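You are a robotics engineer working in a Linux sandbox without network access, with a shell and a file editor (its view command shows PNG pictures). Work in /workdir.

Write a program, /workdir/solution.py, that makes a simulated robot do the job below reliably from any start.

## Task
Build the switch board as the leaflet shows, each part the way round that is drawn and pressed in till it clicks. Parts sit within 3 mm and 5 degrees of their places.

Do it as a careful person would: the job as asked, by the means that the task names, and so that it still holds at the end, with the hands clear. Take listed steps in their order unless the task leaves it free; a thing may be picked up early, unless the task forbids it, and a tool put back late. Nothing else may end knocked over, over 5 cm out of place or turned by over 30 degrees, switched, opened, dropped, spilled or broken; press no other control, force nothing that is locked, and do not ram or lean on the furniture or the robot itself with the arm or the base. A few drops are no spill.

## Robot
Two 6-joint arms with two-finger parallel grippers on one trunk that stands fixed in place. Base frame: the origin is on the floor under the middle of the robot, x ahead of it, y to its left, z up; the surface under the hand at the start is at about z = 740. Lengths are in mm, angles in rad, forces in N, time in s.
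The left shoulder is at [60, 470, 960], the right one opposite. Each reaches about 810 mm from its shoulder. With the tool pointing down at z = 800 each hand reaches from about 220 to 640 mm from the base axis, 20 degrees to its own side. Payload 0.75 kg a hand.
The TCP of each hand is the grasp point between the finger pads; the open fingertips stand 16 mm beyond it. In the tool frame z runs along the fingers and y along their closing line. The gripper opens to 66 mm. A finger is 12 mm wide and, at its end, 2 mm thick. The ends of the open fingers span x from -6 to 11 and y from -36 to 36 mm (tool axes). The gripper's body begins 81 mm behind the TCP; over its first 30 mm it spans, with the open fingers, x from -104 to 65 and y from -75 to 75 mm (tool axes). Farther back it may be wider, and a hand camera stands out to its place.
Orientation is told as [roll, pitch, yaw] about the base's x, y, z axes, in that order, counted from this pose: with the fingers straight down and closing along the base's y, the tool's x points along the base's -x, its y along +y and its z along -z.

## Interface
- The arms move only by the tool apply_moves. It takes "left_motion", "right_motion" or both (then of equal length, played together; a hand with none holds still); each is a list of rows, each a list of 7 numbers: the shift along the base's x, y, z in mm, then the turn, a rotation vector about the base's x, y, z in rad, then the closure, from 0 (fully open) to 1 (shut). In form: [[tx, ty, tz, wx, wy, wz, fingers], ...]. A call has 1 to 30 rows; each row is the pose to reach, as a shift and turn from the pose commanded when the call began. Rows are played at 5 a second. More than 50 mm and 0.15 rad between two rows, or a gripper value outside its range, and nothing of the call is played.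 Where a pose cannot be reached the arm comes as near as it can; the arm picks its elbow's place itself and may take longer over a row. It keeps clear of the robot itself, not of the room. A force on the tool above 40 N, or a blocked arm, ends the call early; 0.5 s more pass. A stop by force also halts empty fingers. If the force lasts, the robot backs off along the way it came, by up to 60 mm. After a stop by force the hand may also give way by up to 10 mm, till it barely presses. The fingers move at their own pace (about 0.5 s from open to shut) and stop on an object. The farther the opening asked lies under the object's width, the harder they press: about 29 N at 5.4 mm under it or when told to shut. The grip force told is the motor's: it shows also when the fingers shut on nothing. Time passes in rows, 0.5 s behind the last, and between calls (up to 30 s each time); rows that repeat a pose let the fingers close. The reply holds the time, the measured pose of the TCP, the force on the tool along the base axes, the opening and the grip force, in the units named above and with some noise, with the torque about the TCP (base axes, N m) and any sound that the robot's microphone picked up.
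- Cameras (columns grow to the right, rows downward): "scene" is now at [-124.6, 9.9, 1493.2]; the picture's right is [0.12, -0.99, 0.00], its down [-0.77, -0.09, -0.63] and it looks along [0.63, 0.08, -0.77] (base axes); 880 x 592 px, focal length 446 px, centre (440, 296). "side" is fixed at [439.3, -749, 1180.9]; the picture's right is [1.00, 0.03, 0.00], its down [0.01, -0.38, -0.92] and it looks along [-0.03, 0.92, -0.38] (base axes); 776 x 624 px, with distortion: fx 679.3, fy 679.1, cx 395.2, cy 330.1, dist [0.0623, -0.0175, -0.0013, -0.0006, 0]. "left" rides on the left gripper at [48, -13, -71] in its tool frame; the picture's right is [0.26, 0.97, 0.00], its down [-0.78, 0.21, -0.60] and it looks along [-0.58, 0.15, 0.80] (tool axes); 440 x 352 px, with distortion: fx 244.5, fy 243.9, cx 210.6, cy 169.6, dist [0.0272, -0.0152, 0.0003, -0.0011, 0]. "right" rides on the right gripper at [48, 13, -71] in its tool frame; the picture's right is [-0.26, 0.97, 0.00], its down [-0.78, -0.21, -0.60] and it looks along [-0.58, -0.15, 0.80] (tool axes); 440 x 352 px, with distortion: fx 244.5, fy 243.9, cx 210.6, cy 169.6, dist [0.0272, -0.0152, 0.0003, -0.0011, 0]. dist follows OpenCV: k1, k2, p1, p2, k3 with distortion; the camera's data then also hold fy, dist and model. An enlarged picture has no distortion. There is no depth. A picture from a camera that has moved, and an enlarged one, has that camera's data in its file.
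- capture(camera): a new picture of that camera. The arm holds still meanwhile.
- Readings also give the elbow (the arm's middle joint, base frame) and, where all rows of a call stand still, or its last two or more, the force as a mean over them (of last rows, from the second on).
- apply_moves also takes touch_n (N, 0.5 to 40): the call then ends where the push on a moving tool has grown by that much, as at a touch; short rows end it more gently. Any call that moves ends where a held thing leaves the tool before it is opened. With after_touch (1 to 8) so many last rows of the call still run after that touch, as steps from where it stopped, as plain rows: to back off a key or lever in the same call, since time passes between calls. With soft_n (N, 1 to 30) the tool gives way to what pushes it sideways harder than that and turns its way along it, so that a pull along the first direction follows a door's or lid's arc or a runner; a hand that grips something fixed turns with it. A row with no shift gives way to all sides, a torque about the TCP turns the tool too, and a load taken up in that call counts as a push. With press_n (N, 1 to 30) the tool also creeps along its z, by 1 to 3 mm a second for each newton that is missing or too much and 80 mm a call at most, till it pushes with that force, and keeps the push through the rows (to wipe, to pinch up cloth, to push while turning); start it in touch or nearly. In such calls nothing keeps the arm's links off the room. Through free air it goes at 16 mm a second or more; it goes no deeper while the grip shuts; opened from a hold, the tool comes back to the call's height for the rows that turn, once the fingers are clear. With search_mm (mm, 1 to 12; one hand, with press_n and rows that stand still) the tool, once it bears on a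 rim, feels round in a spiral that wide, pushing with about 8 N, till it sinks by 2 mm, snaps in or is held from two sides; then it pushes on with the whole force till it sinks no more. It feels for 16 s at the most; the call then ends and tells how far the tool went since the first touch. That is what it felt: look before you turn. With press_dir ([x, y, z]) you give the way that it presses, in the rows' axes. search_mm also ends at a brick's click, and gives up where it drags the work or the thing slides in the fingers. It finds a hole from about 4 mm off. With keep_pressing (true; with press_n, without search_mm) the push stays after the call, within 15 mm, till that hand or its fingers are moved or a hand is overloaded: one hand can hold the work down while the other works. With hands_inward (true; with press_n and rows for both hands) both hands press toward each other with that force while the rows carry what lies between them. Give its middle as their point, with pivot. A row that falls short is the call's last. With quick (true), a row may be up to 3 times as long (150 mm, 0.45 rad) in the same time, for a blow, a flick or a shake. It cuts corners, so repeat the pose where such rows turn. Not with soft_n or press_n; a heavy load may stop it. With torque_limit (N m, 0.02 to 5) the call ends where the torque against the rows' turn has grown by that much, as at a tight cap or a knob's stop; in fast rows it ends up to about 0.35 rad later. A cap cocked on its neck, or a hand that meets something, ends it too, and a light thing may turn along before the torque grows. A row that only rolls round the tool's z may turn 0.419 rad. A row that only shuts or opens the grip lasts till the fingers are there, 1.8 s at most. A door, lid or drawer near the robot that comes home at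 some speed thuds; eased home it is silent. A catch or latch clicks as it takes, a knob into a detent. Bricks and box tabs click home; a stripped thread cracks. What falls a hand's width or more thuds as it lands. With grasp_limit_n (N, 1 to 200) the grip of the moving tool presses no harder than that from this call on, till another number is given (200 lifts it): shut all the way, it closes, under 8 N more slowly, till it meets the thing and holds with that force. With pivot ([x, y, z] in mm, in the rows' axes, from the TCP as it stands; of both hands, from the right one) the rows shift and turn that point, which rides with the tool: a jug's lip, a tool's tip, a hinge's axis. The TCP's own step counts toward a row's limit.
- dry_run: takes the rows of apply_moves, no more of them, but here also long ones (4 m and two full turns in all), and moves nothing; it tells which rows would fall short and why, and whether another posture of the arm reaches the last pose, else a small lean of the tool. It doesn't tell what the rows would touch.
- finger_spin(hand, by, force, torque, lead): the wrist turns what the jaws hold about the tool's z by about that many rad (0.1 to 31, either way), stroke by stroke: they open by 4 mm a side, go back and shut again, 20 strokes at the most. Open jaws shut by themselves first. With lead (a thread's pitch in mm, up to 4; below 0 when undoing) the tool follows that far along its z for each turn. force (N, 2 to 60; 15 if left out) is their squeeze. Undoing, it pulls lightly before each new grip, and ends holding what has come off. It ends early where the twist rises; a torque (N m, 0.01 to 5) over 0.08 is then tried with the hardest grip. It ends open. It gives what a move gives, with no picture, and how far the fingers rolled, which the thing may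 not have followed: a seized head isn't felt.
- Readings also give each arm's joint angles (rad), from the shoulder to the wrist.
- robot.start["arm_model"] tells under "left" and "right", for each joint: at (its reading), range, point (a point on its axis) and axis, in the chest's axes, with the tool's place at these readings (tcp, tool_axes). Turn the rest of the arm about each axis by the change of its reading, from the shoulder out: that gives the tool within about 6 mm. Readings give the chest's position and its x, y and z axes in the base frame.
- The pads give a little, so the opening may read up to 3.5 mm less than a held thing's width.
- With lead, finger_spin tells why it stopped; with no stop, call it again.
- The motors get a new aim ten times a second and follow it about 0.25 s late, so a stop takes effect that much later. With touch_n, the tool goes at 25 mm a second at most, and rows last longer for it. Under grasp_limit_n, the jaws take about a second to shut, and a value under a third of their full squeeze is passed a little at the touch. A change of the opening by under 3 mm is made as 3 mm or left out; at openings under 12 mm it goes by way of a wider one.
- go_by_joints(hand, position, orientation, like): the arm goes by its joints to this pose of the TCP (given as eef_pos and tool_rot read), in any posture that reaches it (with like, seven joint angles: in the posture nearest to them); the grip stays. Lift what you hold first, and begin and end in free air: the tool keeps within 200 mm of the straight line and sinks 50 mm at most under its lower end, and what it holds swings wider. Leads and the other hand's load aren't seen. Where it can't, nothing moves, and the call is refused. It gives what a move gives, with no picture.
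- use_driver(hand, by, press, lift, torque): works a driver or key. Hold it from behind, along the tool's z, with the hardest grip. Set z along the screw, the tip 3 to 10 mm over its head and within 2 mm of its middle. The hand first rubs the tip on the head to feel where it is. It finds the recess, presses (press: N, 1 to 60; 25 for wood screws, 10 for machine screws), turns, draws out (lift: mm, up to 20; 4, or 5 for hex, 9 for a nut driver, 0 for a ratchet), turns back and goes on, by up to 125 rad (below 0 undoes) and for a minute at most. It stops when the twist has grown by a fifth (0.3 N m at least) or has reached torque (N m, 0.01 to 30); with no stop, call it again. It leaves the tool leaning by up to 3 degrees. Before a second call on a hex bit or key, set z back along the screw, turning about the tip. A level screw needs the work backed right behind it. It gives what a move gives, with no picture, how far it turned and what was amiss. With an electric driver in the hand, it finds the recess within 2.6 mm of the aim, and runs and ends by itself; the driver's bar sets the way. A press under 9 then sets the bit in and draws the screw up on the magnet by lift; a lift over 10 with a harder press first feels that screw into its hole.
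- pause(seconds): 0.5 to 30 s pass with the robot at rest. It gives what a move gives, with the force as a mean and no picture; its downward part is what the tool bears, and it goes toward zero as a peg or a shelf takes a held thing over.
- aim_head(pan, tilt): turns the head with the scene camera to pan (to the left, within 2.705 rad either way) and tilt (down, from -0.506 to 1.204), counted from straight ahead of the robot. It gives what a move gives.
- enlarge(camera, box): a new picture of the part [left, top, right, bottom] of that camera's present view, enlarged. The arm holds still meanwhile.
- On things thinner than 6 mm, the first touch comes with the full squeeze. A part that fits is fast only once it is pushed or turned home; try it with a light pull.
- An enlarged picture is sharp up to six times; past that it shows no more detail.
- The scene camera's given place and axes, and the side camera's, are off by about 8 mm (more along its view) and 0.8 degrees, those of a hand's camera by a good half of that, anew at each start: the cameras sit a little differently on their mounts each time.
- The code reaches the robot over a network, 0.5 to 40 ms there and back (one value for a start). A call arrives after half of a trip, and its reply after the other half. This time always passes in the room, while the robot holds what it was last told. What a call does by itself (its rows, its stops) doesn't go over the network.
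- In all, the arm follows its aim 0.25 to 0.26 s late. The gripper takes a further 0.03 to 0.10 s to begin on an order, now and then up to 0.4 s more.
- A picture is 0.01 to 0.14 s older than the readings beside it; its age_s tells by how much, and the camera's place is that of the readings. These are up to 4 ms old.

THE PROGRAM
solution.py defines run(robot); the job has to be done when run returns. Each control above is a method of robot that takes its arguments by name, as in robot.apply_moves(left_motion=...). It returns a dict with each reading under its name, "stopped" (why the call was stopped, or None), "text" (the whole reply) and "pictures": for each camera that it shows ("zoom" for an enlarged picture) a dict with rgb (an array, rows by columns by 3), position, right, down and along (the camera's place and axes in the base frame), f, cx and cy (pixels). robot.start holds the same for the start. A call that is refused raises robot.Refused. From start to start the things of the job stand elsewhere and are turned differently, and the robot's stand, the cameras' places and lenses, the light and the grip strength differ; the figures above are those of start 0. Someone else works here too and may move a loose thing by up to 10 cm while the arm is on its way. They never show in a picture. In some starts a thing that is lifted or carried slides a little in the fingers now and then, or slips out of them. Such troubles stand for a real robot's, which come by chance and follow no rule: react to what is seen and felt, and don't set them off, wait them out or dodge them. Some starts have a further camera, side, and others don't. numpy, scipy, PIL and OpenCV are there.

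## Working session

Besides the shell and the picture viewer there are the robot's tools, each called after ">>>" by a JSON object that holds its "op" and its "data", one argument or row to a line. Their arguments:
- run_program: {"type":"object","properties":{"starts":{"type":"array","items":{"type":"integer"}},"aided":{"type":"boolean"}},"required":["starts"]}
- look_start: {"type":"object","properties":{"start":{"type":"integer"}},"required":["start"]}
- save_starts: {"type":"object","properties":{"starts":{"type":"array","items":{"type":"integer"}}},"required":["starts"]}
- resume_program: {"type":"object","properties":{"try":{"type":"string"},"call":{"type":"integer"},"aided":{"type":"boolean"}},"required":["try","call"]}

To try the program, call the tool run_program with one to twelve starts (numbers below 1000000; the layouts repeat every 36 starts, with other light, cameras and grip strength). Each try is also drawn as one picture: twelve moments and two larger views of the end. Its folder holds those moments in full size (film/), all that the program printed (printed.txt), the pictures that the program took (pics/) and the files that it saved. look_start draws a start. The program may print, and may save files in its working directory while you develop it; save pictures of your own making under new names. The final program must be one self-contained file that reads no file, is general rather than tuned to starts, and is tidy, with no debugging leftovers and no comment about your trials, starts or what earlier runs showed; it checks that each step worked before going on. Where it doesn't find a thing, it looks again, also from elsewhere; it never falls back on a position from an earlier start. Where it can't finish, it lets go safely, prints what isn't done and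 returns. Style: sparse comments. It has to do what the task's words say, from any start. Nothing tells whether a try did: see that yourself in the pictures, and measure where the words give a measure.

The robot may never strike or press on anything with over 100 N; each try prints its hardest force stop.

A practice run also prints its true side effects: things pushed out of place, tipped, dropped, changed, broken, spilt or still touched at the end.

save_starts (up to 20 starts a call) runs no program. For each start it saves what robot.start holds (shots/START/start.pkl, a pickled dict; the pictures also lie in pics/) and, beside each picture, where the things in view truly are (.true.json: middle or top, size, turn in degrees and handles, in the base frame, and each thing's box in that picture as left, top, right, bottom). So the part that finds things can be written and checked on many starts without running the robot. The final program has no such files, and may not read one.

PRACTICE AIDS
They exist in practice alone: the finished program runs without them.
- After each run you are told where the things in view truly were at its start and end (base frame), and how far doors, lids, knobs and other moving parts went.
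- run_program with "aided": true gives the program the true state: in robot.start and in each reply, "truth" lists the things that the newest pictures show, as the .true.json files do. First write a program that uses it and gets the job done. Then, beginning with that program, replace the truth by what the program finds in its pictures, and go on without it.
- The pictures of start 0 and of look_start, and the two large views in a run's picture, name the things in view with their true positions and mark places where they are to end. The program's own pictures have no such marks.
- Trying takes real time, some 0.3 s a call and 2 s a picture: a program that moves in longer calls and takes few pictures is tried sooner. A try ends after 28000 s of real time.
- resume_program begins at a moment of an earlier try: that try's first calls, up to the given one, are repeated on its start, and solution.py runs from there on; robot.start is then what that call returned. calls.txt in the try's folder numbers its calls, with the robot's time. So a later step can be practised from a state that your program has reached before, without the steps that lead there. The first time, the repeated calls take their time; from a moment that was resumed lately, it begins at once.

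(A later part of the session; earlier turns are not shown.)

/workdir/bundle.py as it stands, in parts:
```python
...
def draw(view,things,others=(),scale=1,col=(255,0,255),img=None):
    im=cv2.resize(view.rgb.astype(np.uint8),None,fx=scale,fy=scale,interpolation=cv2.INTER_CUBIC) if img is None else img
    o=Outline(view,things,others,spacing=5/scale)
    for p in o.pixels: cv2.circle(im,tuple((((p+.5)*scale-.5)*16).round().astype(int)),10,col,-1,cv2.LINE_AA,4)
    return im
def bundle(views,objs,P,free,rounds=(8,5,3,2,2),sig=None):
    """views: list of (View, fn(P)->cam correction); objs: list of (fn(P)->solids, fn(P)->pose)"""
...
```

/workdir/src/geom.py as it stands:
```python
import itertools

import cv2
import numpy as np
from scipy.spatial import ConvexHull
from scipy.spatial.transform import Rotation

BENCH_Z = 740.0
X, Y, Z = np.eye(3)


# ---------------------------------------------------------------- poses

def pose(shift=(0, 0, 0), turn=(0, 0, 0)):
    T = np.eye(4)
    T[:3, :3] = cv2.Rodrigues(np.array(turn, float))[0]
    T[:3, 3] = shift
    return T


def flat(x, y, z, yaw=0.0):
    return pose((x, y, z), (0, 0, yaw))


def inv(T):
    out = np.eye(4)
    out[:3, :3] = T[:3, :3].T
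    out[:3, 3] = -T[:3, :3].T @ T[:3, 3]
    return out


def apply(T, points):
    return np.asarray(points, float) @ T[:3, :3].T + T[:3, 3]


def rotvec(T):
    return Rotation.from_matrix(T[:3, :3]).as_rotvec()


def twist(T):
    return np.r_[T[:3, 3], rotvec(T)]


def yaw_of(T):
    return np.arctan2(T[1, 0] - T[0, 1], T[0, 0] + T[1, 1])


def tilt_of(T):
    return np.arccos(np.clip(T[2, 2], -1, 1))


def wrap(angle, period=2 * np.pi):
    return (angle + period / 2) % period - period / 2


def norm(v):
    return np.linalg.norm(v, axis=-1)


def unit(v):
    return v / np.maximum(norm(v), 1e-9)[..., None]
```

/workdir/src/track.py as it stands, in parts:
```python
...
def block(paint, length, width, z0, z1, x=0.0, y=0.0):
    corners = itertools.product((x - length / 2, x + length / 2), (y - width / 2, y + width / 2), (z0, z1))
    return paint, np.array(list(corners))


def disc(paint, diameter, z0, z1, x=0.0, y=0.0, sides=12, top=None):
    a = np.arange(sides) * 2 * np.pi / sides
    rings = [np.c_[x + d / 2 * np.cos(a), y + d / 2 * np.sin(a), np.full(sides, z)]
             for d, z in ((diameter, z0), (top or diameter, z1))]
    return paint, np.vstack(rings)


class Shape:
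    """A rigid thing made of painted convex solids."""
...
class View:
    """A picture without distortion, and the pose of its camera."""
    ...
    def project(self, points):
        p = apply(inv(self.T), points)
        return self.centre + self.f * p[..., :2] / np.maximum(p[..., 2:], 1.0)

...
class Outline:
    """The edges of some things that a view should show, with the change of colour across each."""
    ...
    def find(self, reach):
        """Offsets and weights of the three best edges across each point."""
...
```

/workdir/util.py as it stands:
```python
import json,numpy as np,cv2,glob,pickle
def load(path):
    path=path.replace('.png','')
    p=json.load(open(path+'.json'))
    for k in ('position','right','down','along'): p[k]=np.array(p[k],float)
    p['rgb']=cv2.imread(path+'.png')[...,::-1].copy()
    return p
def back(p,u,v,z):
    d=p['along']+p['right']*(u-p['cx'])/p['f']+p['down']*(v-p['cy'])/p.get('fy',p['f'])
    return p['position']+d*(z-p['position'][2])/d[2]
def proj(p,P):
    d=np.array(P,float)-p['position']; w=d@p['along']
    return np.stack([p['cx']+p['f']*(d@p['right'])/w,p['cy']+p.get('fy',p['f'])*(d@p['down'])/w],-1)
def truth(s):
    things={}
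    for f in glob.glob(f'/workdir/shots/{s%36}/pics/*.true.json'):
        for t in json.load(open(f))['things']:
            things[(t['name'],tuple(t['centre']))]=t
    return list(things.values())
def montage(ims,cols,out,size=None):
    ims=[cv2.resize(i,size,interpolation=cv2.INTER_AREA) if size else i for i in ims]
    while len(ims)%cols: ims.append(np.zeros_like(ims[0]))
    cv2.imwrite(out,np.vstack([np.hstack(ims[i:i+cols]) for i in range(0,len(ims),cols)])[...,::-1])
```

View /workdir/tmp/a.png

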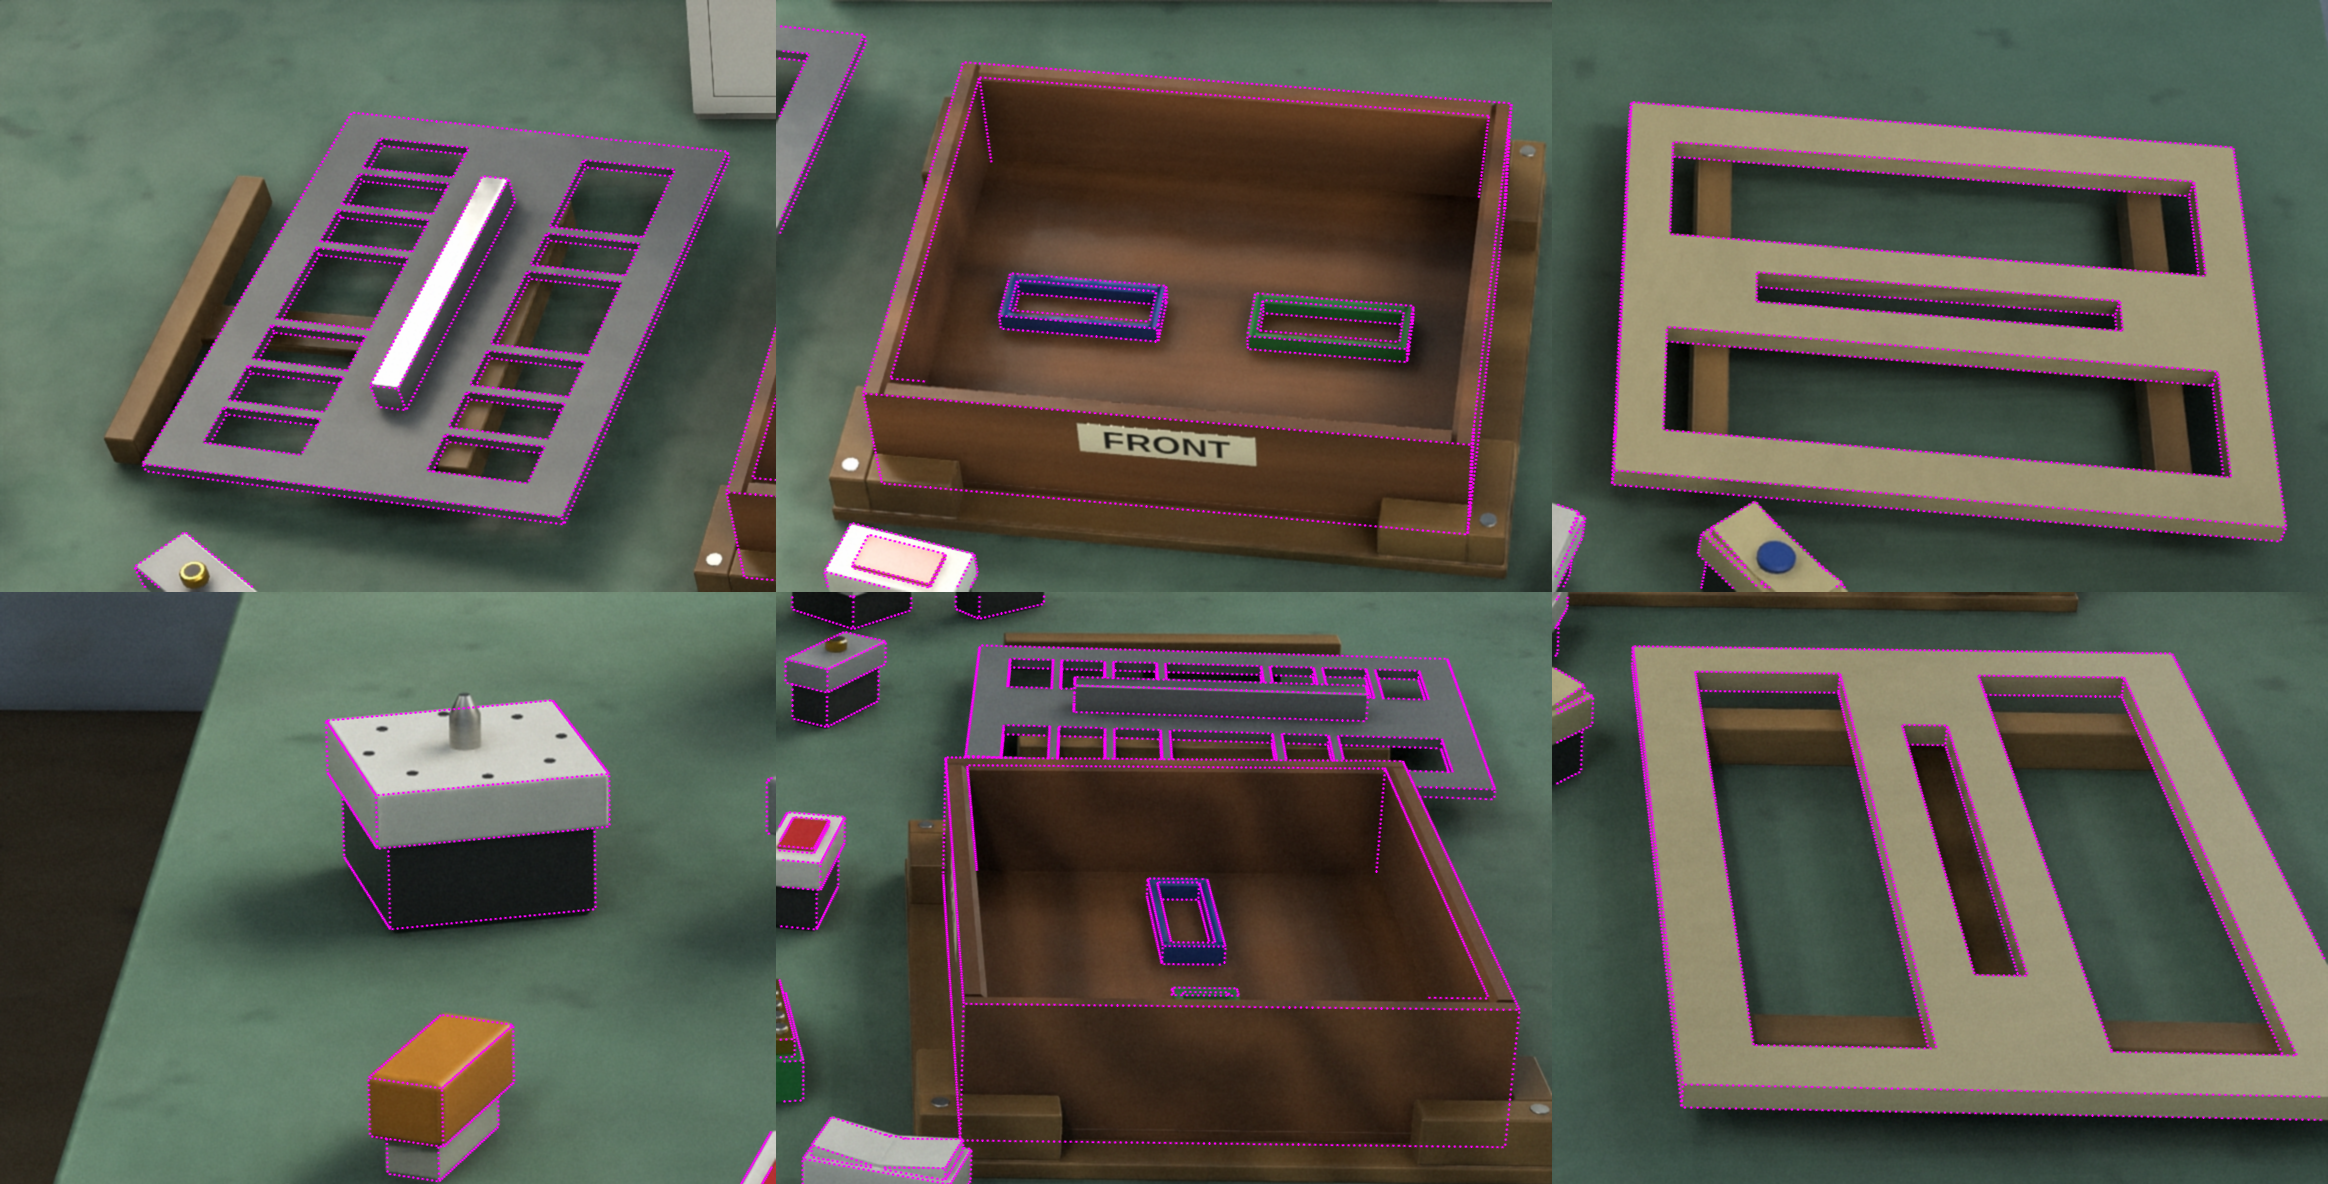

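```bash
cd /workdir
cat > src/parts.py <<'E'
from track import *


# ---------------------------------------------------------------- the kit
# Axes of every part as it sits in the board: x to the back, y to the left, z up.

def ring(paint, length, width, hole_length, hole_width, z0, z1, x=0.0, y=0.0):
    ends = [block(paint, (length - hole_length) / 2, width, z0, z1, x + s * (length + hole_length) / 4, y)
            for s in (-1, 1)]
    sides = [block(paint, length, (width - hole_width) / 2, z0, z1, x, y + s * (width + hole_width) / 4)
             for s in (-1, 1)]
    return ends + sides


def body(width):
    return block('black', 39.25, width, 0.8, 18)


def module(paint, slots=1):
    return [block(paint, 44.2, 22.3 * slots - 0.6, 17.8, 28.3), body(PITCH * slots - 4.5)]


def rocker(paint):
    profile = ((0, 28), (0, 28.7), (20, 32), (20, 28))
    return module(paint) + [(paint, np.array([(s * x, y, z) for x, z in profile for y in (-9, 9)])) for s in (-1, 1)]


def link(paint):
    return [block(paint, 13.7, 49.7, 0.4, 14.8), block('brass', 8.9, 43.8, 14.8, 21)]


def grid_frame():
    solids = ring('steel', 166, 204, 129.8, 176.2, -4, 0)
    solids += [block('steel', 50.2, 204, -4, 0), block('grey', 11.4, 119.5, 0, 11.7)]
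    for x, ribs in ((ROW, (2, 1, -1, -2, -3)), (-ROW, (3, 2, 1, -1, -2, -3))):
        solids += [block('steel', 41, 3.8, -4, 0, x, k * PITCH) for k in ribs]
    return solids


def back_box():
    solids = ring('wood', 166, 204, 151, 189, 5, 51.7) + [block('wood', 160, 200, 5, 9.6), block('pine', 194, 232, 0, 5)]
    for paint, y in (('blue', 45), ('green', -45)):
        solids += ring(paint, 21.3, 57.4, 15, 51, 9.6, 16.4, 0, y)
    for sx, sy in itertools.product((-1, 1), repeat=2):
        solids += [block('pine', 44, 13, 5, 21, sx * 74.5, sy * 109), block('pine', 13, 44, 5, 21, sx * 90, sy * 93.5)]
    return solids


ROW, PITCH = 45.0, 22.5
SHAPES = {
    'box': Shape(*back_box()),
    'frame': Shape(*grid_frame()),
    'cover': Shape(*ring('beige', 174, 212, 136.1, 181.4, -7, 0), *ring('beige', 43.9, 190, 13.9, 121.7, -7, 0)),
    'neutral link': Shape(*link('blue')),
    'earth link': Shape(*link('green')),
    'outlet': Shape(*module('white', 2), disc('black', 8.5, 27, 28.4, 11.1),
                    disc('black', 6.2, 27, 28.4, -8.9, 9.5), disc('black', 6.2, 27, 28.4, -8.9, -9.5)),
    'regulator': Shape(*module('white', 2), disc('grey', 6, 28, 34.5), disc('grey', 6, 34.5, 38.5, top=2.6)),
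    'switch': Shape(*rocker('white')),
    'bell push': Shape(*rocker('beige'), disc('blue', 12, 28, 31.5)),
    'neon': Shape(*module('white'), block('red', 27.3, 13.3, 28, 29.6)),
    'aerial outlet': Shape(*module('grey'), disc('brass', 9.5, 28, 33.5)),
    'fuse base': Shape(*ring('slate', 44.3, 21.9, 26.5, 10.4, 17.8, 28.5), body(18)),
    'fuse carrier': Shape(block('orange', 31, 13.5, 8, 18.7), block('white', 26, 9.5, 0.6, 8)),
    'knob': Shape(disc('knob', 29.1, 0, 13.5, sides=24)),
}
E
cat > src/kin.py <<'E'
from parts import *


# ---------------------------------------------------------------- arm kinematics

SIDES = {'left': -1, 'right': 1}
UPPER_ARM, FOREARM, HAND = np.array([59.55, 0, 300]), 300.0, 199.8
Q_LOW = np.array([-3.05, -1.81, 0.035, -3.05, -1.83, -3.05])
Q_HIGH = np.array([3.05, 1.2217, 3.10, 3.05, 2.19, 3.05])


def shoulder(side):
    return np.array([60.0, -470.0 * SIDES[side], 960.0])


def chain(side, q):
    """Tool pose, and a point and the axis of each joint."""
    s = SIDES[side]
    T, points, axes = np.eye(4), [], []
    for offset, axis, angle in zip((shoulder(side), 0 * Z, UPPER_ARM, FOREARM * Z, 0 * Z, 0 * Z),
                                   (s * Z, Y, Y, s * Z, Y, s * Z), q):
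        T = T @ pose(offset, axis * angle)
        points.append(T[:3, 3])
        axes.append(T[:3, :3] @ axis)
    return T @ pose(HAND * Z), np.array(points), np.array(axes)


def forward(side, q):
    return chain(side, q)[0]


def jacobian(side, q, point=(0, 0, 0)):
    T, points, axes = chain(side, q)
    return np.c_[np.cross(axes, apply(T, point) - points), axes].T


def inverse(side, T):
    """Joint angles for a tool pose, and the spare reach of the wrist in mm."""
    s = SIDES[side]
    wrist = T[:3, 3] - HAND * T[:3, 2] - shoulder(side)
    heading, out = np.arctan2(wrist[1], wrist[0]), np.hypot(wrist[0], wrist[1])
    upper, bend = norm(UPPER_ARM), np.arctan2(UPPER_ARM[0], UPPER_ARM[2])
    span = min(norm(wrist), upper + FOREARM - 0.01)
    lift = np.arctan2(out, wrist[2]) - np.arccos((upper ** 2 + span ** 2 - FOREARM ** 2) / (2 * upper * span)) - bend
    elbow = np.arccos((span ** 2 - upper ** 2 - FOREARM ** 2) / (2 * upper * FOREARM)) + bend
    R = (pose(turn=heading * Z) @ pose(turn=(lift + elbow) * Y))[:3, :3].T @ T[:3, :3]
    q = np.array([s * heading, lift, elbow, s * np.arctan2(R[1, 2], R[0, 2]),
                  np.arccos(np.clip(R[2, 2], -1, 1)), s * np.arctan2(R[2, 1], -R[2, 0])])
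    lowest = Q_HIGH[1] + bend
    if np.arctan2(out, wrist[2]) < lowest:
        return q, upper + FOREARM - norm(wrist)
    return q, FOREARM - np.hypot(out - upper * np.sin(lowest), wrist[2] - upper * np.cos(lowest))
E
cat > build.py <<'E'
import sys,re
out=''
for n in sys.argv[1:]:
    t=open(f'/workdir/src/{n}.py').read()
    t=re.sub(r'^from \w+ import \*\n','',t,flags=re.M)
    out+=t.strip('\n')+'\n\n\n'
open('/workdir/solution.py','w').write(out.rstrip('\n')+'\n')
E
cat > src/x1.py <<'E'
from kin import *
import pickle
DOWN=pose(turn=np.pi*Y)
def run(robot):
    rng=np.random.default_rng(1); r=robot.start; log=[]
    cmd={s:pose(r[s+'_eef_pos'])@DOWN for s in SIDES}
    def go(s,T,grip=0,hold=2):
        q0=inverse(s,cmd[s])[0]; q1=inverse(s,T)[0]
        n=int(max(norm((T-cmd[s])[:3,3])/30,np.abs(q1-q0).sum()/0.25,norm(rotvec(T@inv(cmd[s])))/0.09))+1
        while True:
            Ts=[forward(s,q0+(q1-q0)*(i+1)/n) for i in range(n)]
            if all(norm(rotvec(a@inv(b)))<0.14 and norm((a-b)[:3,3])<45 for a,b in zip(Ts,[cmd[s]]+Ts)): break
            n+=2
        Ts+=[Ts[-1]]*hold
        for k in range(0,len(Ts),20):
            rows=[[*(t-cmd[s])[:3,3],*rotvec(t@inv(cmd[s])),grip] for t in Ts[k:k+20]]
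            r=robot.apply_moves(**{s+'_motion':rows}); cmd[s]=Ts[k:k+20][-1]
            if r['stopped']: print(r['text'])
        r.pop('truth',None); log.append(dict(side=s,cmd=cmd[s],r=r)); return r
    def pic(s):
        log[-1]['pic']=robot.enlarge(camera=s,box=[0,0,440,352])['pictures']['zoom']
    for s in SIDES: go(s,pose((280,-600*SIDES[s],1050))@DOWN)
    for s,N in (('left',36),('right',24)):
        k=0
        while k<N:
            P=np.array([rng.uniform(330,600),rng.uniform(0,480) if s=='left' else rng.uniform(-220,130),rng.uniform(870,900)])
            d=P-shoulder(s); az=np.arctan2(d[1],d[0])+rng.uniform(-.9,.9); tilt=rng.uniform(0,.9)*(rng.random()<.8)
            T=pose(P,tilt*np.array([np.sin(az),-np.cos(az),0]))@flat(0,0,0,rng.uniform(-2.4,2.4))@DOWN
            q,spare=inverse(s,T)
            if spare<4 or abs(q[5])>2.8 or q[4]<.25: continue
            k+=1; go(s,T,grip=[0,0,.35,.7][k%4]); pic(s)
            if k%4==0:
                for j in range(4):
                    dq=np.array([.012,.03,.02,.02,.02,.02])*(-1)**j
                    if q[1]+dq[1]>1.22 or q[2]<.3: break
                    go(s,forward(s,q+dq))
                    if j<2: pic(s)
        go(s,pose((280,-600*SIDES[s],1050))@DOWN)
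    pickle.dump(log,open('log.pkl','wb'))
E
python3 build.py geom track parts kin x1; python3 - <<'E'
import sys; sys.path.insert(0,'/workdir/src')
from kin import *
import pickle
for k in range(3):
  d=pickle.load(open(f'/workdir/shots/{k}/start.pkl','rb'))
  for s in SIDES:
    m=d['arm_model'][s]; q=np.delete(m['at'],2); T=forward(s,q); print((T[:3,3]-m['tcp']-[0,0,960]).round(2),(T[:3,3]-d[s+'_eef_pos']).round(2),np.abs(T[:3,:3].T-m['tool_axes']).max().round(4),np.abs(inverse(s,T)[0]-q).max())
E
```

```text
[-0.02  0.02 -0.03] [-0.12  0.02 -0.23] 0.0008 4.440892098500626e-16
[-0.11  0.01 -0.07] [-0.11  0.01  0.03] 0.0009 4.440892098500626e-16
[-0.1  -0.02 -0.04] [ 0.1  -0.02 -0.14] 0.0009 1.1102230246251565e-15
[-0.1  -0.03 -0.1 ] [-0.1  -0.23 -0.1 ] 0.0009 8.881784197001252e-16
[-0.11  0.03 -0.05] [-0.11  0.03  0.05] 0.0009 6.661338147750939e-16
[-0.03 -0.04 -0.02] [-0.03 -0.34 -0.12] 0.0007 6.661338147750939e-16
```

>>> {"op": "run_program", "data": {
  "starts": [0,36],
  "aided": true
}}

```text
start 0: the program ran to its end; ended at 412 s after 249 calls; force stops 0; side effects: none; picture: runs/007_start0/film.png
truly, at the start (base frame, mm): neutral link middle [389.0, 20.0, 751.0], turned -92.0 degrees; earth link middle [412.0, 95.0, 751.0], turned -82.0 degrees; grid frame middle [589.0, 385.0, 758.0], turned 176.0 degrees; three-pin outlet middle [436.0, 563.0, 754.0], turned 136.0 degrees; three-pin outlet middle [349.0, -67.0, 754.0], turned 42.0 degrees; fan regulator middle [351.0, 433.0, 759.0], turned 107.0 degrees; light switch middle [507.0, 570.0, 756.0], turned 126.0 degrees; light switch middle [344.0, 191.0, 756.0], turned 39.0 degrees; light switch middle [343.0, 4.0, 756.0], turned -168.0 degrees; light switch middle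 [448.0, -13.0, 756.0], turned -108.0 degrees; light switch middle [381.0, -232.0, 756.0], turned 132.0 degrees; light switch middle [372.0, -182.0, 756.0], turned -92.0 degrees; fuse base middle [363.0, 83.0, 754.0], turned -177.0 degrees; neon indicator middle [420.0, 221.0, 754.0], turned -11.0 degrees; bell push middle [454.0, -89.0, 756.0], turned 132.0 degrees; aerial outlet middle [430.0, 427.0, 757.0], turned -34.0 degrees
truly, at the end (base frame, mm): neutral link middle [389.0, 20.0, 751.0], turned -92.0 degrees; earth link middle [412.0, 95.0, 751.0], turned -82.0 degrees; grid frame middle [589.0, 385.0, 758.0], turned 176.0 degrees; three-pin outlet middle [436.0, 563.0, 754.0], turned 136.0 degrees; three-pin outlet middle [349.0, -67.0, 754.0], turned 42.0 degrees; fan regulator middle [351.0, 433.0, 759.0], turned 107.0 degrees; light switch middle [507.0, 570.0, 756.0], turned 126.0 degrees; light switch middle [344.0, 191.0, 756.0], turned 39.0 degrees; light switch middle [343.0, 4.0, 756.0], turned -168.0 degrees; light switch middle [448.0, -13.0, 756.0], turned -108.0 degrees; light switch middle [381.0, -232.0, 756.0], turned 132.0 degrees; light switch middle [372.0, -182.0, 756.0], turned -92.0 degrees; fuse base middle [363.0, 83.0, 754.0], turned -177.0 degrees; neon indicator middle [420.0, 221.0, 754.0], turned -11.0 degrees; bell push middle [454.0, -89.0, 756.0], turned 132.0 degrees; aerial outlet middle [430.0, 427.0, 757.0], turned -34.0 degrees

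start 36: the program ran to its end; ended at 418 s after 249 calls; force stops 0; side effects: none; picture: runs/007_start36/film.png
truly, at the start (base frame, mm): neutral link middle [389.0, 20.0, 751.0], turned -92.0 degrees; earth link middle [412.0, 95.0, 751.0], turned -82.0 degrees; grid frame middle [589.0, 385.0, 758.0], turned 176.0 degrees; three-pin outlet middle [436.0, 563.0, 754.0], turned 136.0 degrees; three-pin outlet middle [349.0, -67.0, 754.0], turned 42.0 degrees; fan regulator middle [352.0, 433.0, 759.0], turned 107.0 degrees; light switch middle [507.0, 570.0, 756.0], turned 126.0 degrees; light switch middle [344.0, 191.0, 756.0], turned 39.0 degrees; light switch middle [343.0, 4.0, 756.0], turned -168.0 degrees; light switch middle [448.0, -13.0, 756.0], turned -108.0 degrees; light switch middle [381.0, -232.0, 756.0], turned 132.0 degrees; light switch middle [372.0, -182.0, 756.0], turned -92.0 degrees; fuse base middle [363.0, 83.0, 754.0], turned -177.0 degrees; neon indicator middle [420.0, 221.0, 754.0], turned -11.0 degrees; bell push middle [454.0, -89.0, 756.0], turned 132.0 degrees; aerial outlet middle [430.0, 427.0, 757.0], turned -34.0 degrees
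truly, at the end (base frame, mm): neutral link middle [389.0, 20.0, 751.0], turned -92.0 degrees; earth link middle [412.0, 95.0, 751.0], turned -82.0 degrees; grid frame middle [589.0, 385.0, 758.0], turned 176.0 degrees; three-pin outlet middle [436.0, 563.0, 754.0], turned 136.0 degrees; three-pin outlet middle [349.0, -67.0, 754.0], turned 42.0 degrees; fan regulator middle [352.0, 433.0, 759.0], turned 107.0 degrees; light switch middle [507.0, 570.0, 756.0], turned 126.0 degrees; light switch middle [344.0, 191.0, 756.0], turned 39.0 degrees; light switch middle [343.0, 4.0, 756.0], turned -168.0 degrees; light switch middle [448.0, -13.0, 756.0], turned -108.0 degrees; light switch middle [381.0, -232.0, 756.0], turned 132.0 degrees; light switch middle [372.0, -182.0, 756.0], turned -92.0 degrees; fuse base middle [363.0, 83.0, 754.0], turned -177.0 degrees; neon indicator middle [420.0, 221.0, 754.0], turned -11.0 degrees; bell push middle [454.0, -89.0, 756.0], turned 132.0 degrees; aerial outlet middle [430.0, 427.0, 757.0], turned -34.0 degrees
```

```bash
cd /workdir; ls runs/007*; df -h /workdir | tail -1
```

```text
runs/007_start0:
calls.txt
film
film.png
log.pkl
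pics
printed.txt
solution.py

runs/007_start36:
calls.txt
film
film.png
log.pkl
pics
printed.txt
solution.py
/dev/vda        252G  1.8G   80G   3% /
```

```bash
cd /workdir; ls -la --time-style=full-iso runs/007_start*/log.pkl; cat > an1.py <<'E'
from bundle import *
from kin import *
np.set_printoptions(precision=1,suppress=True,linewidth=220)
DOWN=pose(turn=np.pi*Y)
def meas(s,r):
    T=np.eye(4); T[:3,:3]=Rotation.from_euler('xyz',r[s+'_tool_rot']).as_matrix(); T=pose(r[s+'_eef_pos'])@T@DOWN
    return T
for run in ('007_start0','007_start36'):
  log=pickle.load(open(f'runs/{run}/log.pkl','rb'))
  for s in SIDES:
    E=[];TAU=[];A=[];FK=[]
    for i,l in enumerate(log):
        if l['side']!=s: continue
        r=l['r']; q=np.delete(r[s+'_joint angles'],2); qc=inverse(s,l['cmd'])[0]
        J=jacobian(s,q); tau=-J.T@np.r_[np.array(r[s+'_contact_force'])/1000,r[s+'_torque']]
        E.append(qc-q);TAU.append(tau);A.append(np.linalg.inv(J)[:,:3]); FK.append(twist(inv(forward(s,q))@meas(s,r))*[1,1,1,1e3,1e3,1e3])
    E,TAU,A=map(np.array,(E,TAU,A))
    f=lambda x:((E+A@x[:3]-TAU*x[3:9]/1000)*1000).ravel()
    so=least_squares(f,np.zeros(9),loss='soft_l1'); print(run,s,'off',so.x[:3],'K',1000/so.x[3:9],'res',so.fun.reshape(-1,6).std(0),'fk',np.std(FK,0))
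    print('  tau pct',np.percentile(TAU,[10,90],axis=0).round(2).tolist())
    if run=='007_start0' and s=='left':
        for k in range(1,26): print(k,(E[k]+A[k]@so.x[:3])*1000,TAU[k].round(2).tolist())
E
python3 an1.py
```

```text
-rw-r--r-- 1 agent agent 42006712 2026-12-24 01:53:26.819472654 +0000 runs/007_start0/log.pkl
-rw-r--r-- 1 agent agent 42006779 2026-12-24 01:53:38.739472119 +0000 runs/007_start36/log.pkl
007_start0 left off [0.5 1.2 5.9] K [  1730.2    138.8    623.8     48.5 -17073.9    -44.6] res [ 4.7 12.6  6.2 13.5  9.3 14. ] fk [0.3 0.3 0.2 1.  1.  1.1]
  tau pct [[-0.39, -2.94, -4.51, -0.43, -2.48, -0.09], [0.77, 1.53, 3.49, 0.31, 1.88, 0.08]]
1 [-4.9 -1.2 -1.5  8.7 -4.3 -8.3] [0.52, 1.99, 1.3, 0.28, -0.3, -0.05]
2 [ -6.  -15.6  -0.5  21.4  -8.3 -29.7] [0.22, 1.26, 3.56, 0.41, 1.13, -0.07]
3 [ -9.9  -2.3  -6.3   9.8   1.  -10.1] [-0.32, -0.85, -3.96, -0.0, -2.02, 0.01]
4 [  4.5 -26.3   5.9 -21.3  -0.9  18. ] [-1.23, -0.99, 3.27, 0.55, 1.89, -0.01]
5 [  3.4   3.2   0.3 -14.8   7.4  17.3] [0.12, 1.51, 2.24, 0.53, 0.81, -0.04]
6 [ -0.6 -31.7  -3.8 -20.2  -2.2  13. ] [-0.12, -2.96, -2.11, -0.76, -0.19, -0.12]
7 [  5.4   8.3   2.2 -15.8   3.4  20.3] [0.32, 1.38, 0.57, 0.31, 0.01, 0.04]
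8 [ -0.6 -27.7  -3.9 -21.3  -5.1  27. ] [-0.28, -3.27, -2.32, -0.65, -0.14, 0.01]
9 [ -5.8 -12.5  -8.7  -9.5  -0.4   7.3] [0.67, -0.02, 3.12, -0.48, 1.25, 0.03]
10 [  2.9  -3.   -6.6 -12.7 -11.5   7. ] [0.37, -0.97, -4.52, -0.0, -2.73, -0.08]
11 [ -4.2 -38.8  10.8  25.6 -17.5 -25.1] [1.03, -1.02, 3.47, -0.45, 1.97, 0.05]
12 [ -1.6   3.3 -22.5  -5.4  11.6   4.3] [0.09, -1.25, -4.65, 0.01, -2.5, -0.02]
13 [ -0.6   4.6 -12.4   2.3   9.3  -1.4] [-0.01, 0.48, -1.08, 0.04, -0.66, 0.06]
14 [ -5.6 -34.4 -18.8  -2.    0.6  -2.2] [-0.47, -3.35, -2.3, -0.28, -0.62, -0.08]
15 [ -2.6   6.6 -12.4   4.4  16.3  -3.4] [0.32, 2.22, 1.92, 0.2, 0.54, 0.07]
16 [ -3.6 -36.3 -12.9  -5.   -3.4  -2.1] [-0.4, -3.04, -2.11, -0.19, -0.59, -0.04]
17 [-3.2 -1.5 -8.6  9.  -0.3 -8.8] [0.56, -1.31, -4.27, 0.2, -2.38, -0.01]
18 [ -6.4 -22.1  -0.7  29.1   3.3 -36.7] [0.6, -0.27, 3.78, 0.01, 1.72, 0.02]
19 [ -0.4  -3.7  -7.3 -10.5  -9.6   4.8] [-0.05, -1.85, -5.55, -0.19, -3.17, -0.02]
20 [ -1.9 -27.5  -0.6  10.3  -0.   -6. ] [0.32, -0.5, 3.56, -0.09, 1.86, 0.09]
21 [-4.   2.  -2.2  9.7 11.  -9.3] [0.22, 1.06, 1.63, 0.03, 0.9, 0.1]
22 [ -6.9 -32.  -12.3  -1.6  -0.8  -5.1] [-0.24, -3.11, -2.3, 0.14, -0.73, -0.0]
23 [ -7.    2.   -1.2  15.9   4.  -20.6] [0.82, 0.72, -0.58, 0.26, -0.14, -0.01]
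24 [ -7.  -29.  -17.4   0.4  -0.7  -9.2] [-0.36, -2.88, -2.2, -0.03, -0.77, -0.08]
25 [ -0.6  -7.1   0.3 -10.3 -12.5   5.7] [0.14, -0.97, -4.16, -0.5, -2.0, -0.11]
007_start0 right off [ 1.  -0.4  3.7] K [  322.2   193.3   759.3   118.5 11859.3    18.3] res [ 4.8 17.1  9.4 13.5 10.1 12.8] fk [0.3 0.3 0.4 1.  1.  0.9]
  tau pct [[-0.75, -3.94, -5.41, -0.31, -3.3, -0.07], [0.6, 2.54, 4.42, 0.2, 2.88, 0.09]]
007_start36 left off [0.2 1.9 5.3] K [ 728.7  143.   608.3   34.5 7586.9  -28.7] res [ 6.  11.5  6.7 15.7 12.3 16.2] fk [0.3 0.3 0.3 1.  1.  1.1]
  tau pct [[-0.45, -3.04, -4.35, -0.34, -2.23, -0.09], [0.69, 1.87, 3.62, 0.29, 1.84, 0.1]]
007_start36 right off [ 0.7 -0.8  5.3] K [ 1423.8   213.2   649.4    76.3 -2029.9  -722.1] res [ 3.8 17.6 11.6 10.  11.8  9.4] fk [0.4 0.3 0.4 1.2 1.  0.9]
  tau pct [[-0.58, -3.82, -5.77, -0.28, -4.47, -0.08], [0.61, 2.14, 4.58, 0.24, 2.81, 0.07]]
```

```bash
cd /workdir; cat > an2.py <<'E'
from bundle import *
from kin import *
log=pickle.load(open(f'runs/007_start0/log.pkl','rb'))
ims=[]
for s in SIDES:
    L=[l for l in log if l['side']==s and 'pic' in l]
    ops=np.array([l['r'][s+'_opening'] for l in L]); print(sorted(set(ops)))
    for o in (66,43,20):
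        st=np.array([l['pic']['rgb'] for l,x in zip(L,ops) if abs(x-o)<5])
        im=np.percentile(st,70,axis=0); im=(255*(im/255)**0.6).astype(np.uint8)
        ims.append(cv2.resize(im,None,fx=1.5,fy=1.5,interpolation=cv2.INTER_CUBIC))
    l=L[0]; r=l['r']; 
    Ms=[inv(forward(s,np.delete(l['r'][s+'_joint angles'],2)))@View(l['pic']).told for l in L]; print(np.mean(Ms,0).round(4).tolist())
montage(ims,3,'tmp/a.png')
E
python3 an2.py
```

```text
[np.float64(19.8), np.float64(19.9), np.float64(20.0), np.float64(42.6), np.float64(42.8), np.float64(42.9), np.float64(43.0), np.float64(65.7), np.float64(65.8), np.float64(65.9), np.float64(66.0)]
[[0.258, -0.7745, -0.5776, 48.0338], [0.9661, 0.2069, 0.1541, -12.6918], [0.0001, -0.5978, 0.8017, -70.5681], [0.0, 0.0, 0.0, 1.0]]
[np.float64(19.8), np.float64(19.9), np.float64(20.0), np.float64(42.6), np.float64(42.9), np.float64(43.0), np.float64(65.7), np.float64(65.9), np.float64(66.0)]
[[-0.2552, -0.7753, -0.5777, 47.8439], [0.9669, -0.2048, -0.1523, 12.6634], [-0.0002, -0.5974, 0.8019, -71.6552], [0.0, 0.0, 0.0, 1.0]]
```

View /workdir/tmp/a.png

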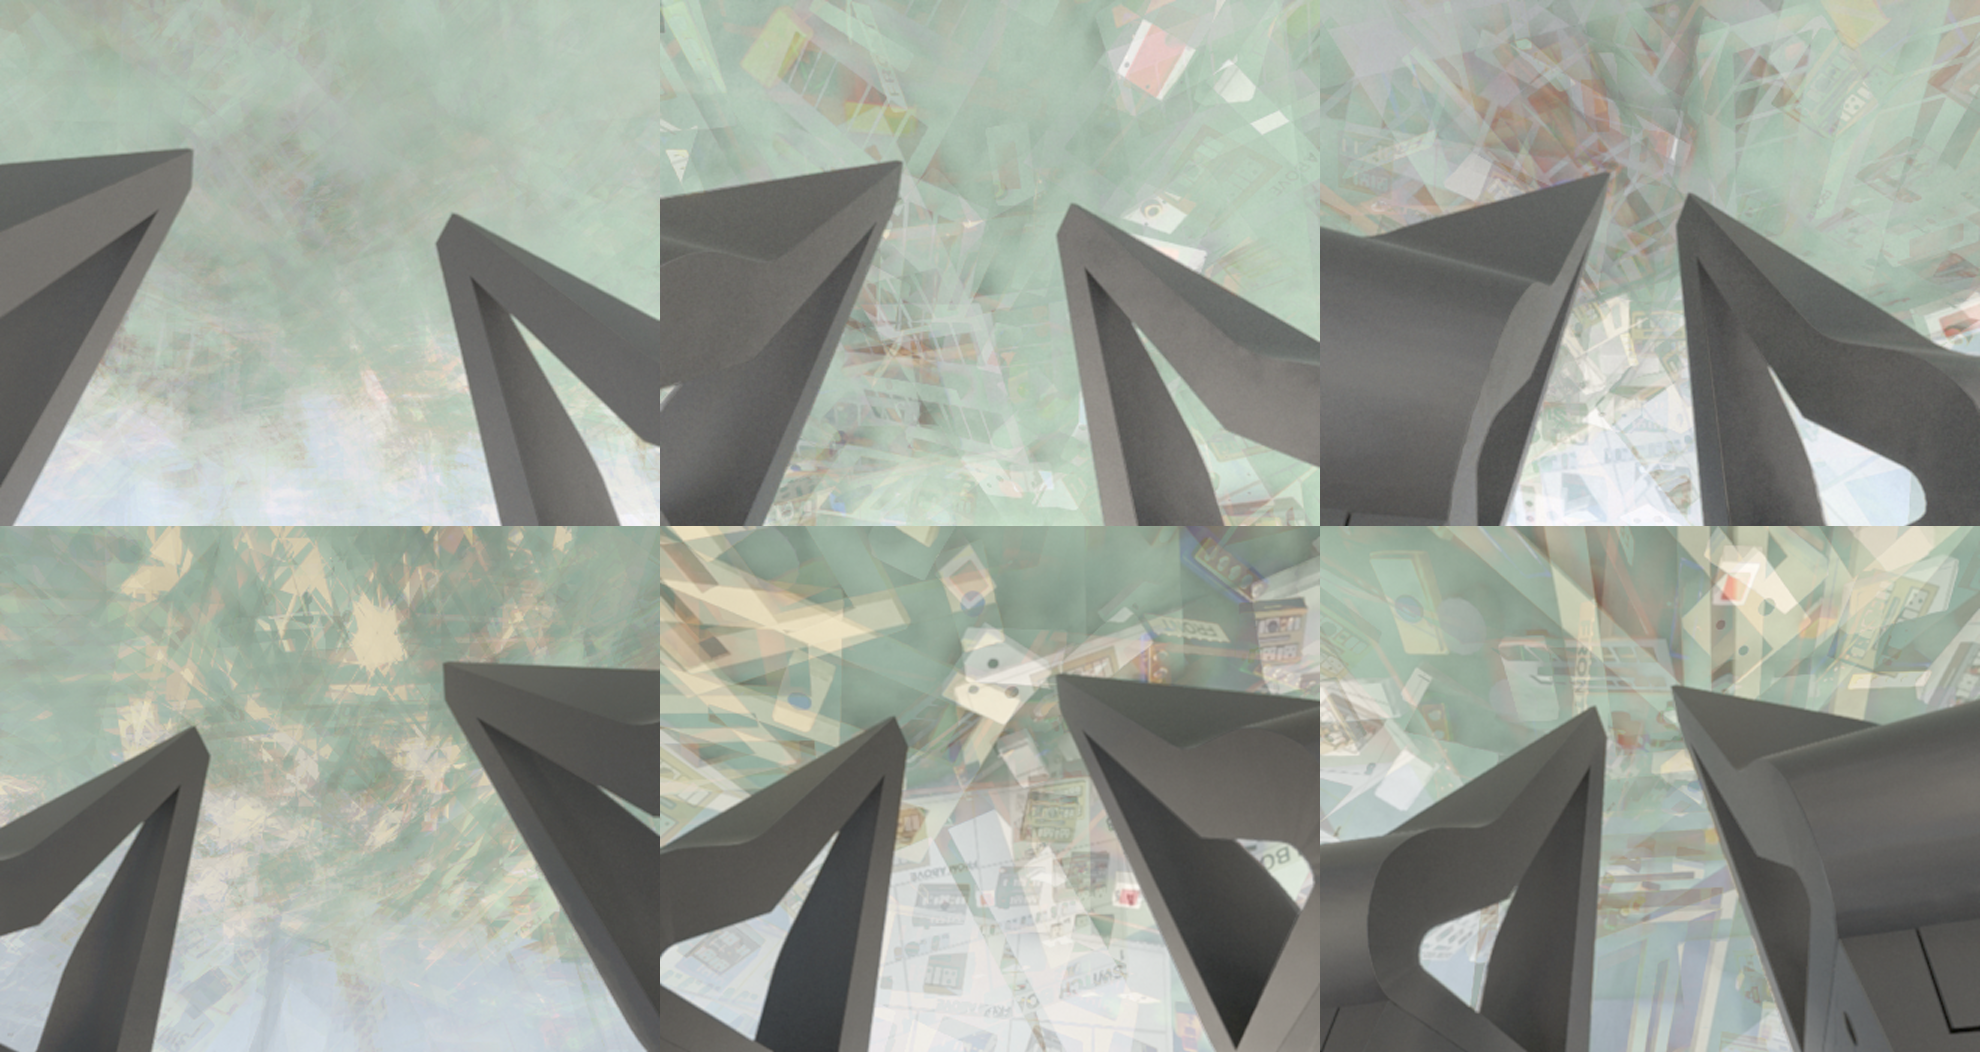

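```bash
cd /workdir; cat > an3.py <<'E'
from bundle import *
from kin import *
DOWN=pose((0,0,1000),turn=np.pi*Y)
P=dict(x0=0.,w=6.,ka=.27,kb=.27,t0=1.,kt=.33,ki=0.,y0=0.,tip=16.)
def fingers(Q,o):
    out=[]
    for s in (-1,1):
        out.append(('black',np.array([(Q['x0']+sx*(Q['w']+k*d),s*(o/2+Q['y0']+t),Q['tip']-d) for d in (0,70) for sx,k in ((1,Q['ka']),(-1,Q['kb'])) for t in (Q['ki']*d,Q['t0']+Q['kt']*d)])))
    return out
data=[]
for ri,run in enumerate(('007_start0','007_start36')):
  log=pickle.load(open(f'runs/{run}/log.pkl','rb'))
  for s in SIDES:
    L=[l for l in log if l['side']==s and 'pic' in l]
    ops=np.array([l['r'][s+'_opening'] for l in L])
    M=np.mean([inv(forward(s,np.delete(l['r'][s+'_joint angles'],2)))@View(l['pic']).told for l in L],0)
    for i in range(6): P[f'_{ri}{s}{i}']=0.
    for o in (65.9,42.9,19.9):
        st=np.array([l['pic']['rgb'] for l,x in zip(L,ops) if abs(x-o)<5])
        v=View(dict(L[0]['pic'],rgb=np.percentile(st,70,axis=0))); v.told=DOWN@M; data.append((v,f'_{ri}{s}',o))
cam=lambda Q,n:pose([Q[f'{n}{i}'] for i in range(3)],[np.radians(Q[f'{n}{i}']) for i in range(3,6)])
P0=dict(P); sig=lambda k:(3 if k[-1] in '012' else .4) if k[0]=='_' else (.1 if k[0]=='k' else 3)
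free=list(P)
for reach in (25,18,12,8,5,3,2):
    obs=[]
    for v,n,o in data:
        v.T=v.told@cam(P,n); s=Shape(*fingers(P,o)); ol=Outline(v,[(s,DOWN)]); L=apply(inv(DOWN),ol.points)
        k=(norm(ol.step)>60)&(L[:,2]>-22); off,w=ol.find(reach); off,w=off[:,0],w[:,0]
        a,b=s.edges[:,0],s.edges[:,1]; i=np.arange(len(L))
        t=np.clip(((L[:,None]-a)*(b-a)).sum(-1)/((b-a)**2).sum(-1),0,1); e=norm(a+t[...,None]*(b-a)-L[:,None]).argmin(1); t=t[i,e]
        ia=norm(a[e][:,None]-s.corners).argmin(1); ib=norm(b[e][:,None]-s.corners).argmin(1)
        obs.append([x[k] for x in (ia,ib,t[:,None],ol.pixels+off[:,None]*ol.across,ol.across,w)])
    def res(x):
        Q=dict(zip(free,x)); r=[]
        for (v,n,o),(ia,ib,t,px,ac,w) in zip(data,obs):
            v.T=v.told@cam(Q,n); C=apply(DOWN,np.vstack([c for _,c in fingers(Q,o)])); r.append(((v.project(C[ia]*(1-t)+C[ib]*t)-px)*ac).sum(1)*w/(.3*reach))
        return np.concatenate(r+[[(Q[k]-P0[k])/sig(k) for k in free]])
    so=least_squares(res,[P[k] for k in free],loss='soft_l1',max_nfev=8); P=dict(zip(free,so.x)); print(reach,np.median(np.abs(so.fun))*.3*reach)
print({k:round(float(v),3) for k,v in P.items()})
montage([draw(v,[(Shape(*fingers(P,o)),DOWN)]) for v,n,o in data[:6]],3,'tmp/a.png')
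E
python3 an3.py
```

```text
25 1.403955075887635
18 0.21344814323001118
12 0.12378497045612194
8 0.09715514698434231
5 0.0915843934812159
3 0.08038915947665518
2 0.07825833704138373
{'x0': 3.402, 'w': 5.053, 'ka': 0.199, 'kb': 0.35, 't0': 1.418, 'kt': 0.454, 'ki': 0.098, 'y0': 0.046, 'tip': 16.234, '_0left0': -1.805, '_0left1': -0.644, '_0left2': 4.265, '_0left3': 0.408, '_0left4': 0.082, '_0left5': 0.293, '_0right0': -1.418, '_0right1': 2.268, '_0right2': 0.722, '_0right3': 0.095, '_0right4': 0.022, '_0right5': 0.231, '_1left0': 0.325, '_1left1': 2.145, '_1left2': -0.828, '_1left3': -0.733, '_1left4': -0.337, '_1left5': -0.285, '_1right0': -2.153, '_1right1': -0.546, '_1right2': -0.91, '_1right3': -0.089, '_1right4': -0.168, '_1right5': -0.226}
```

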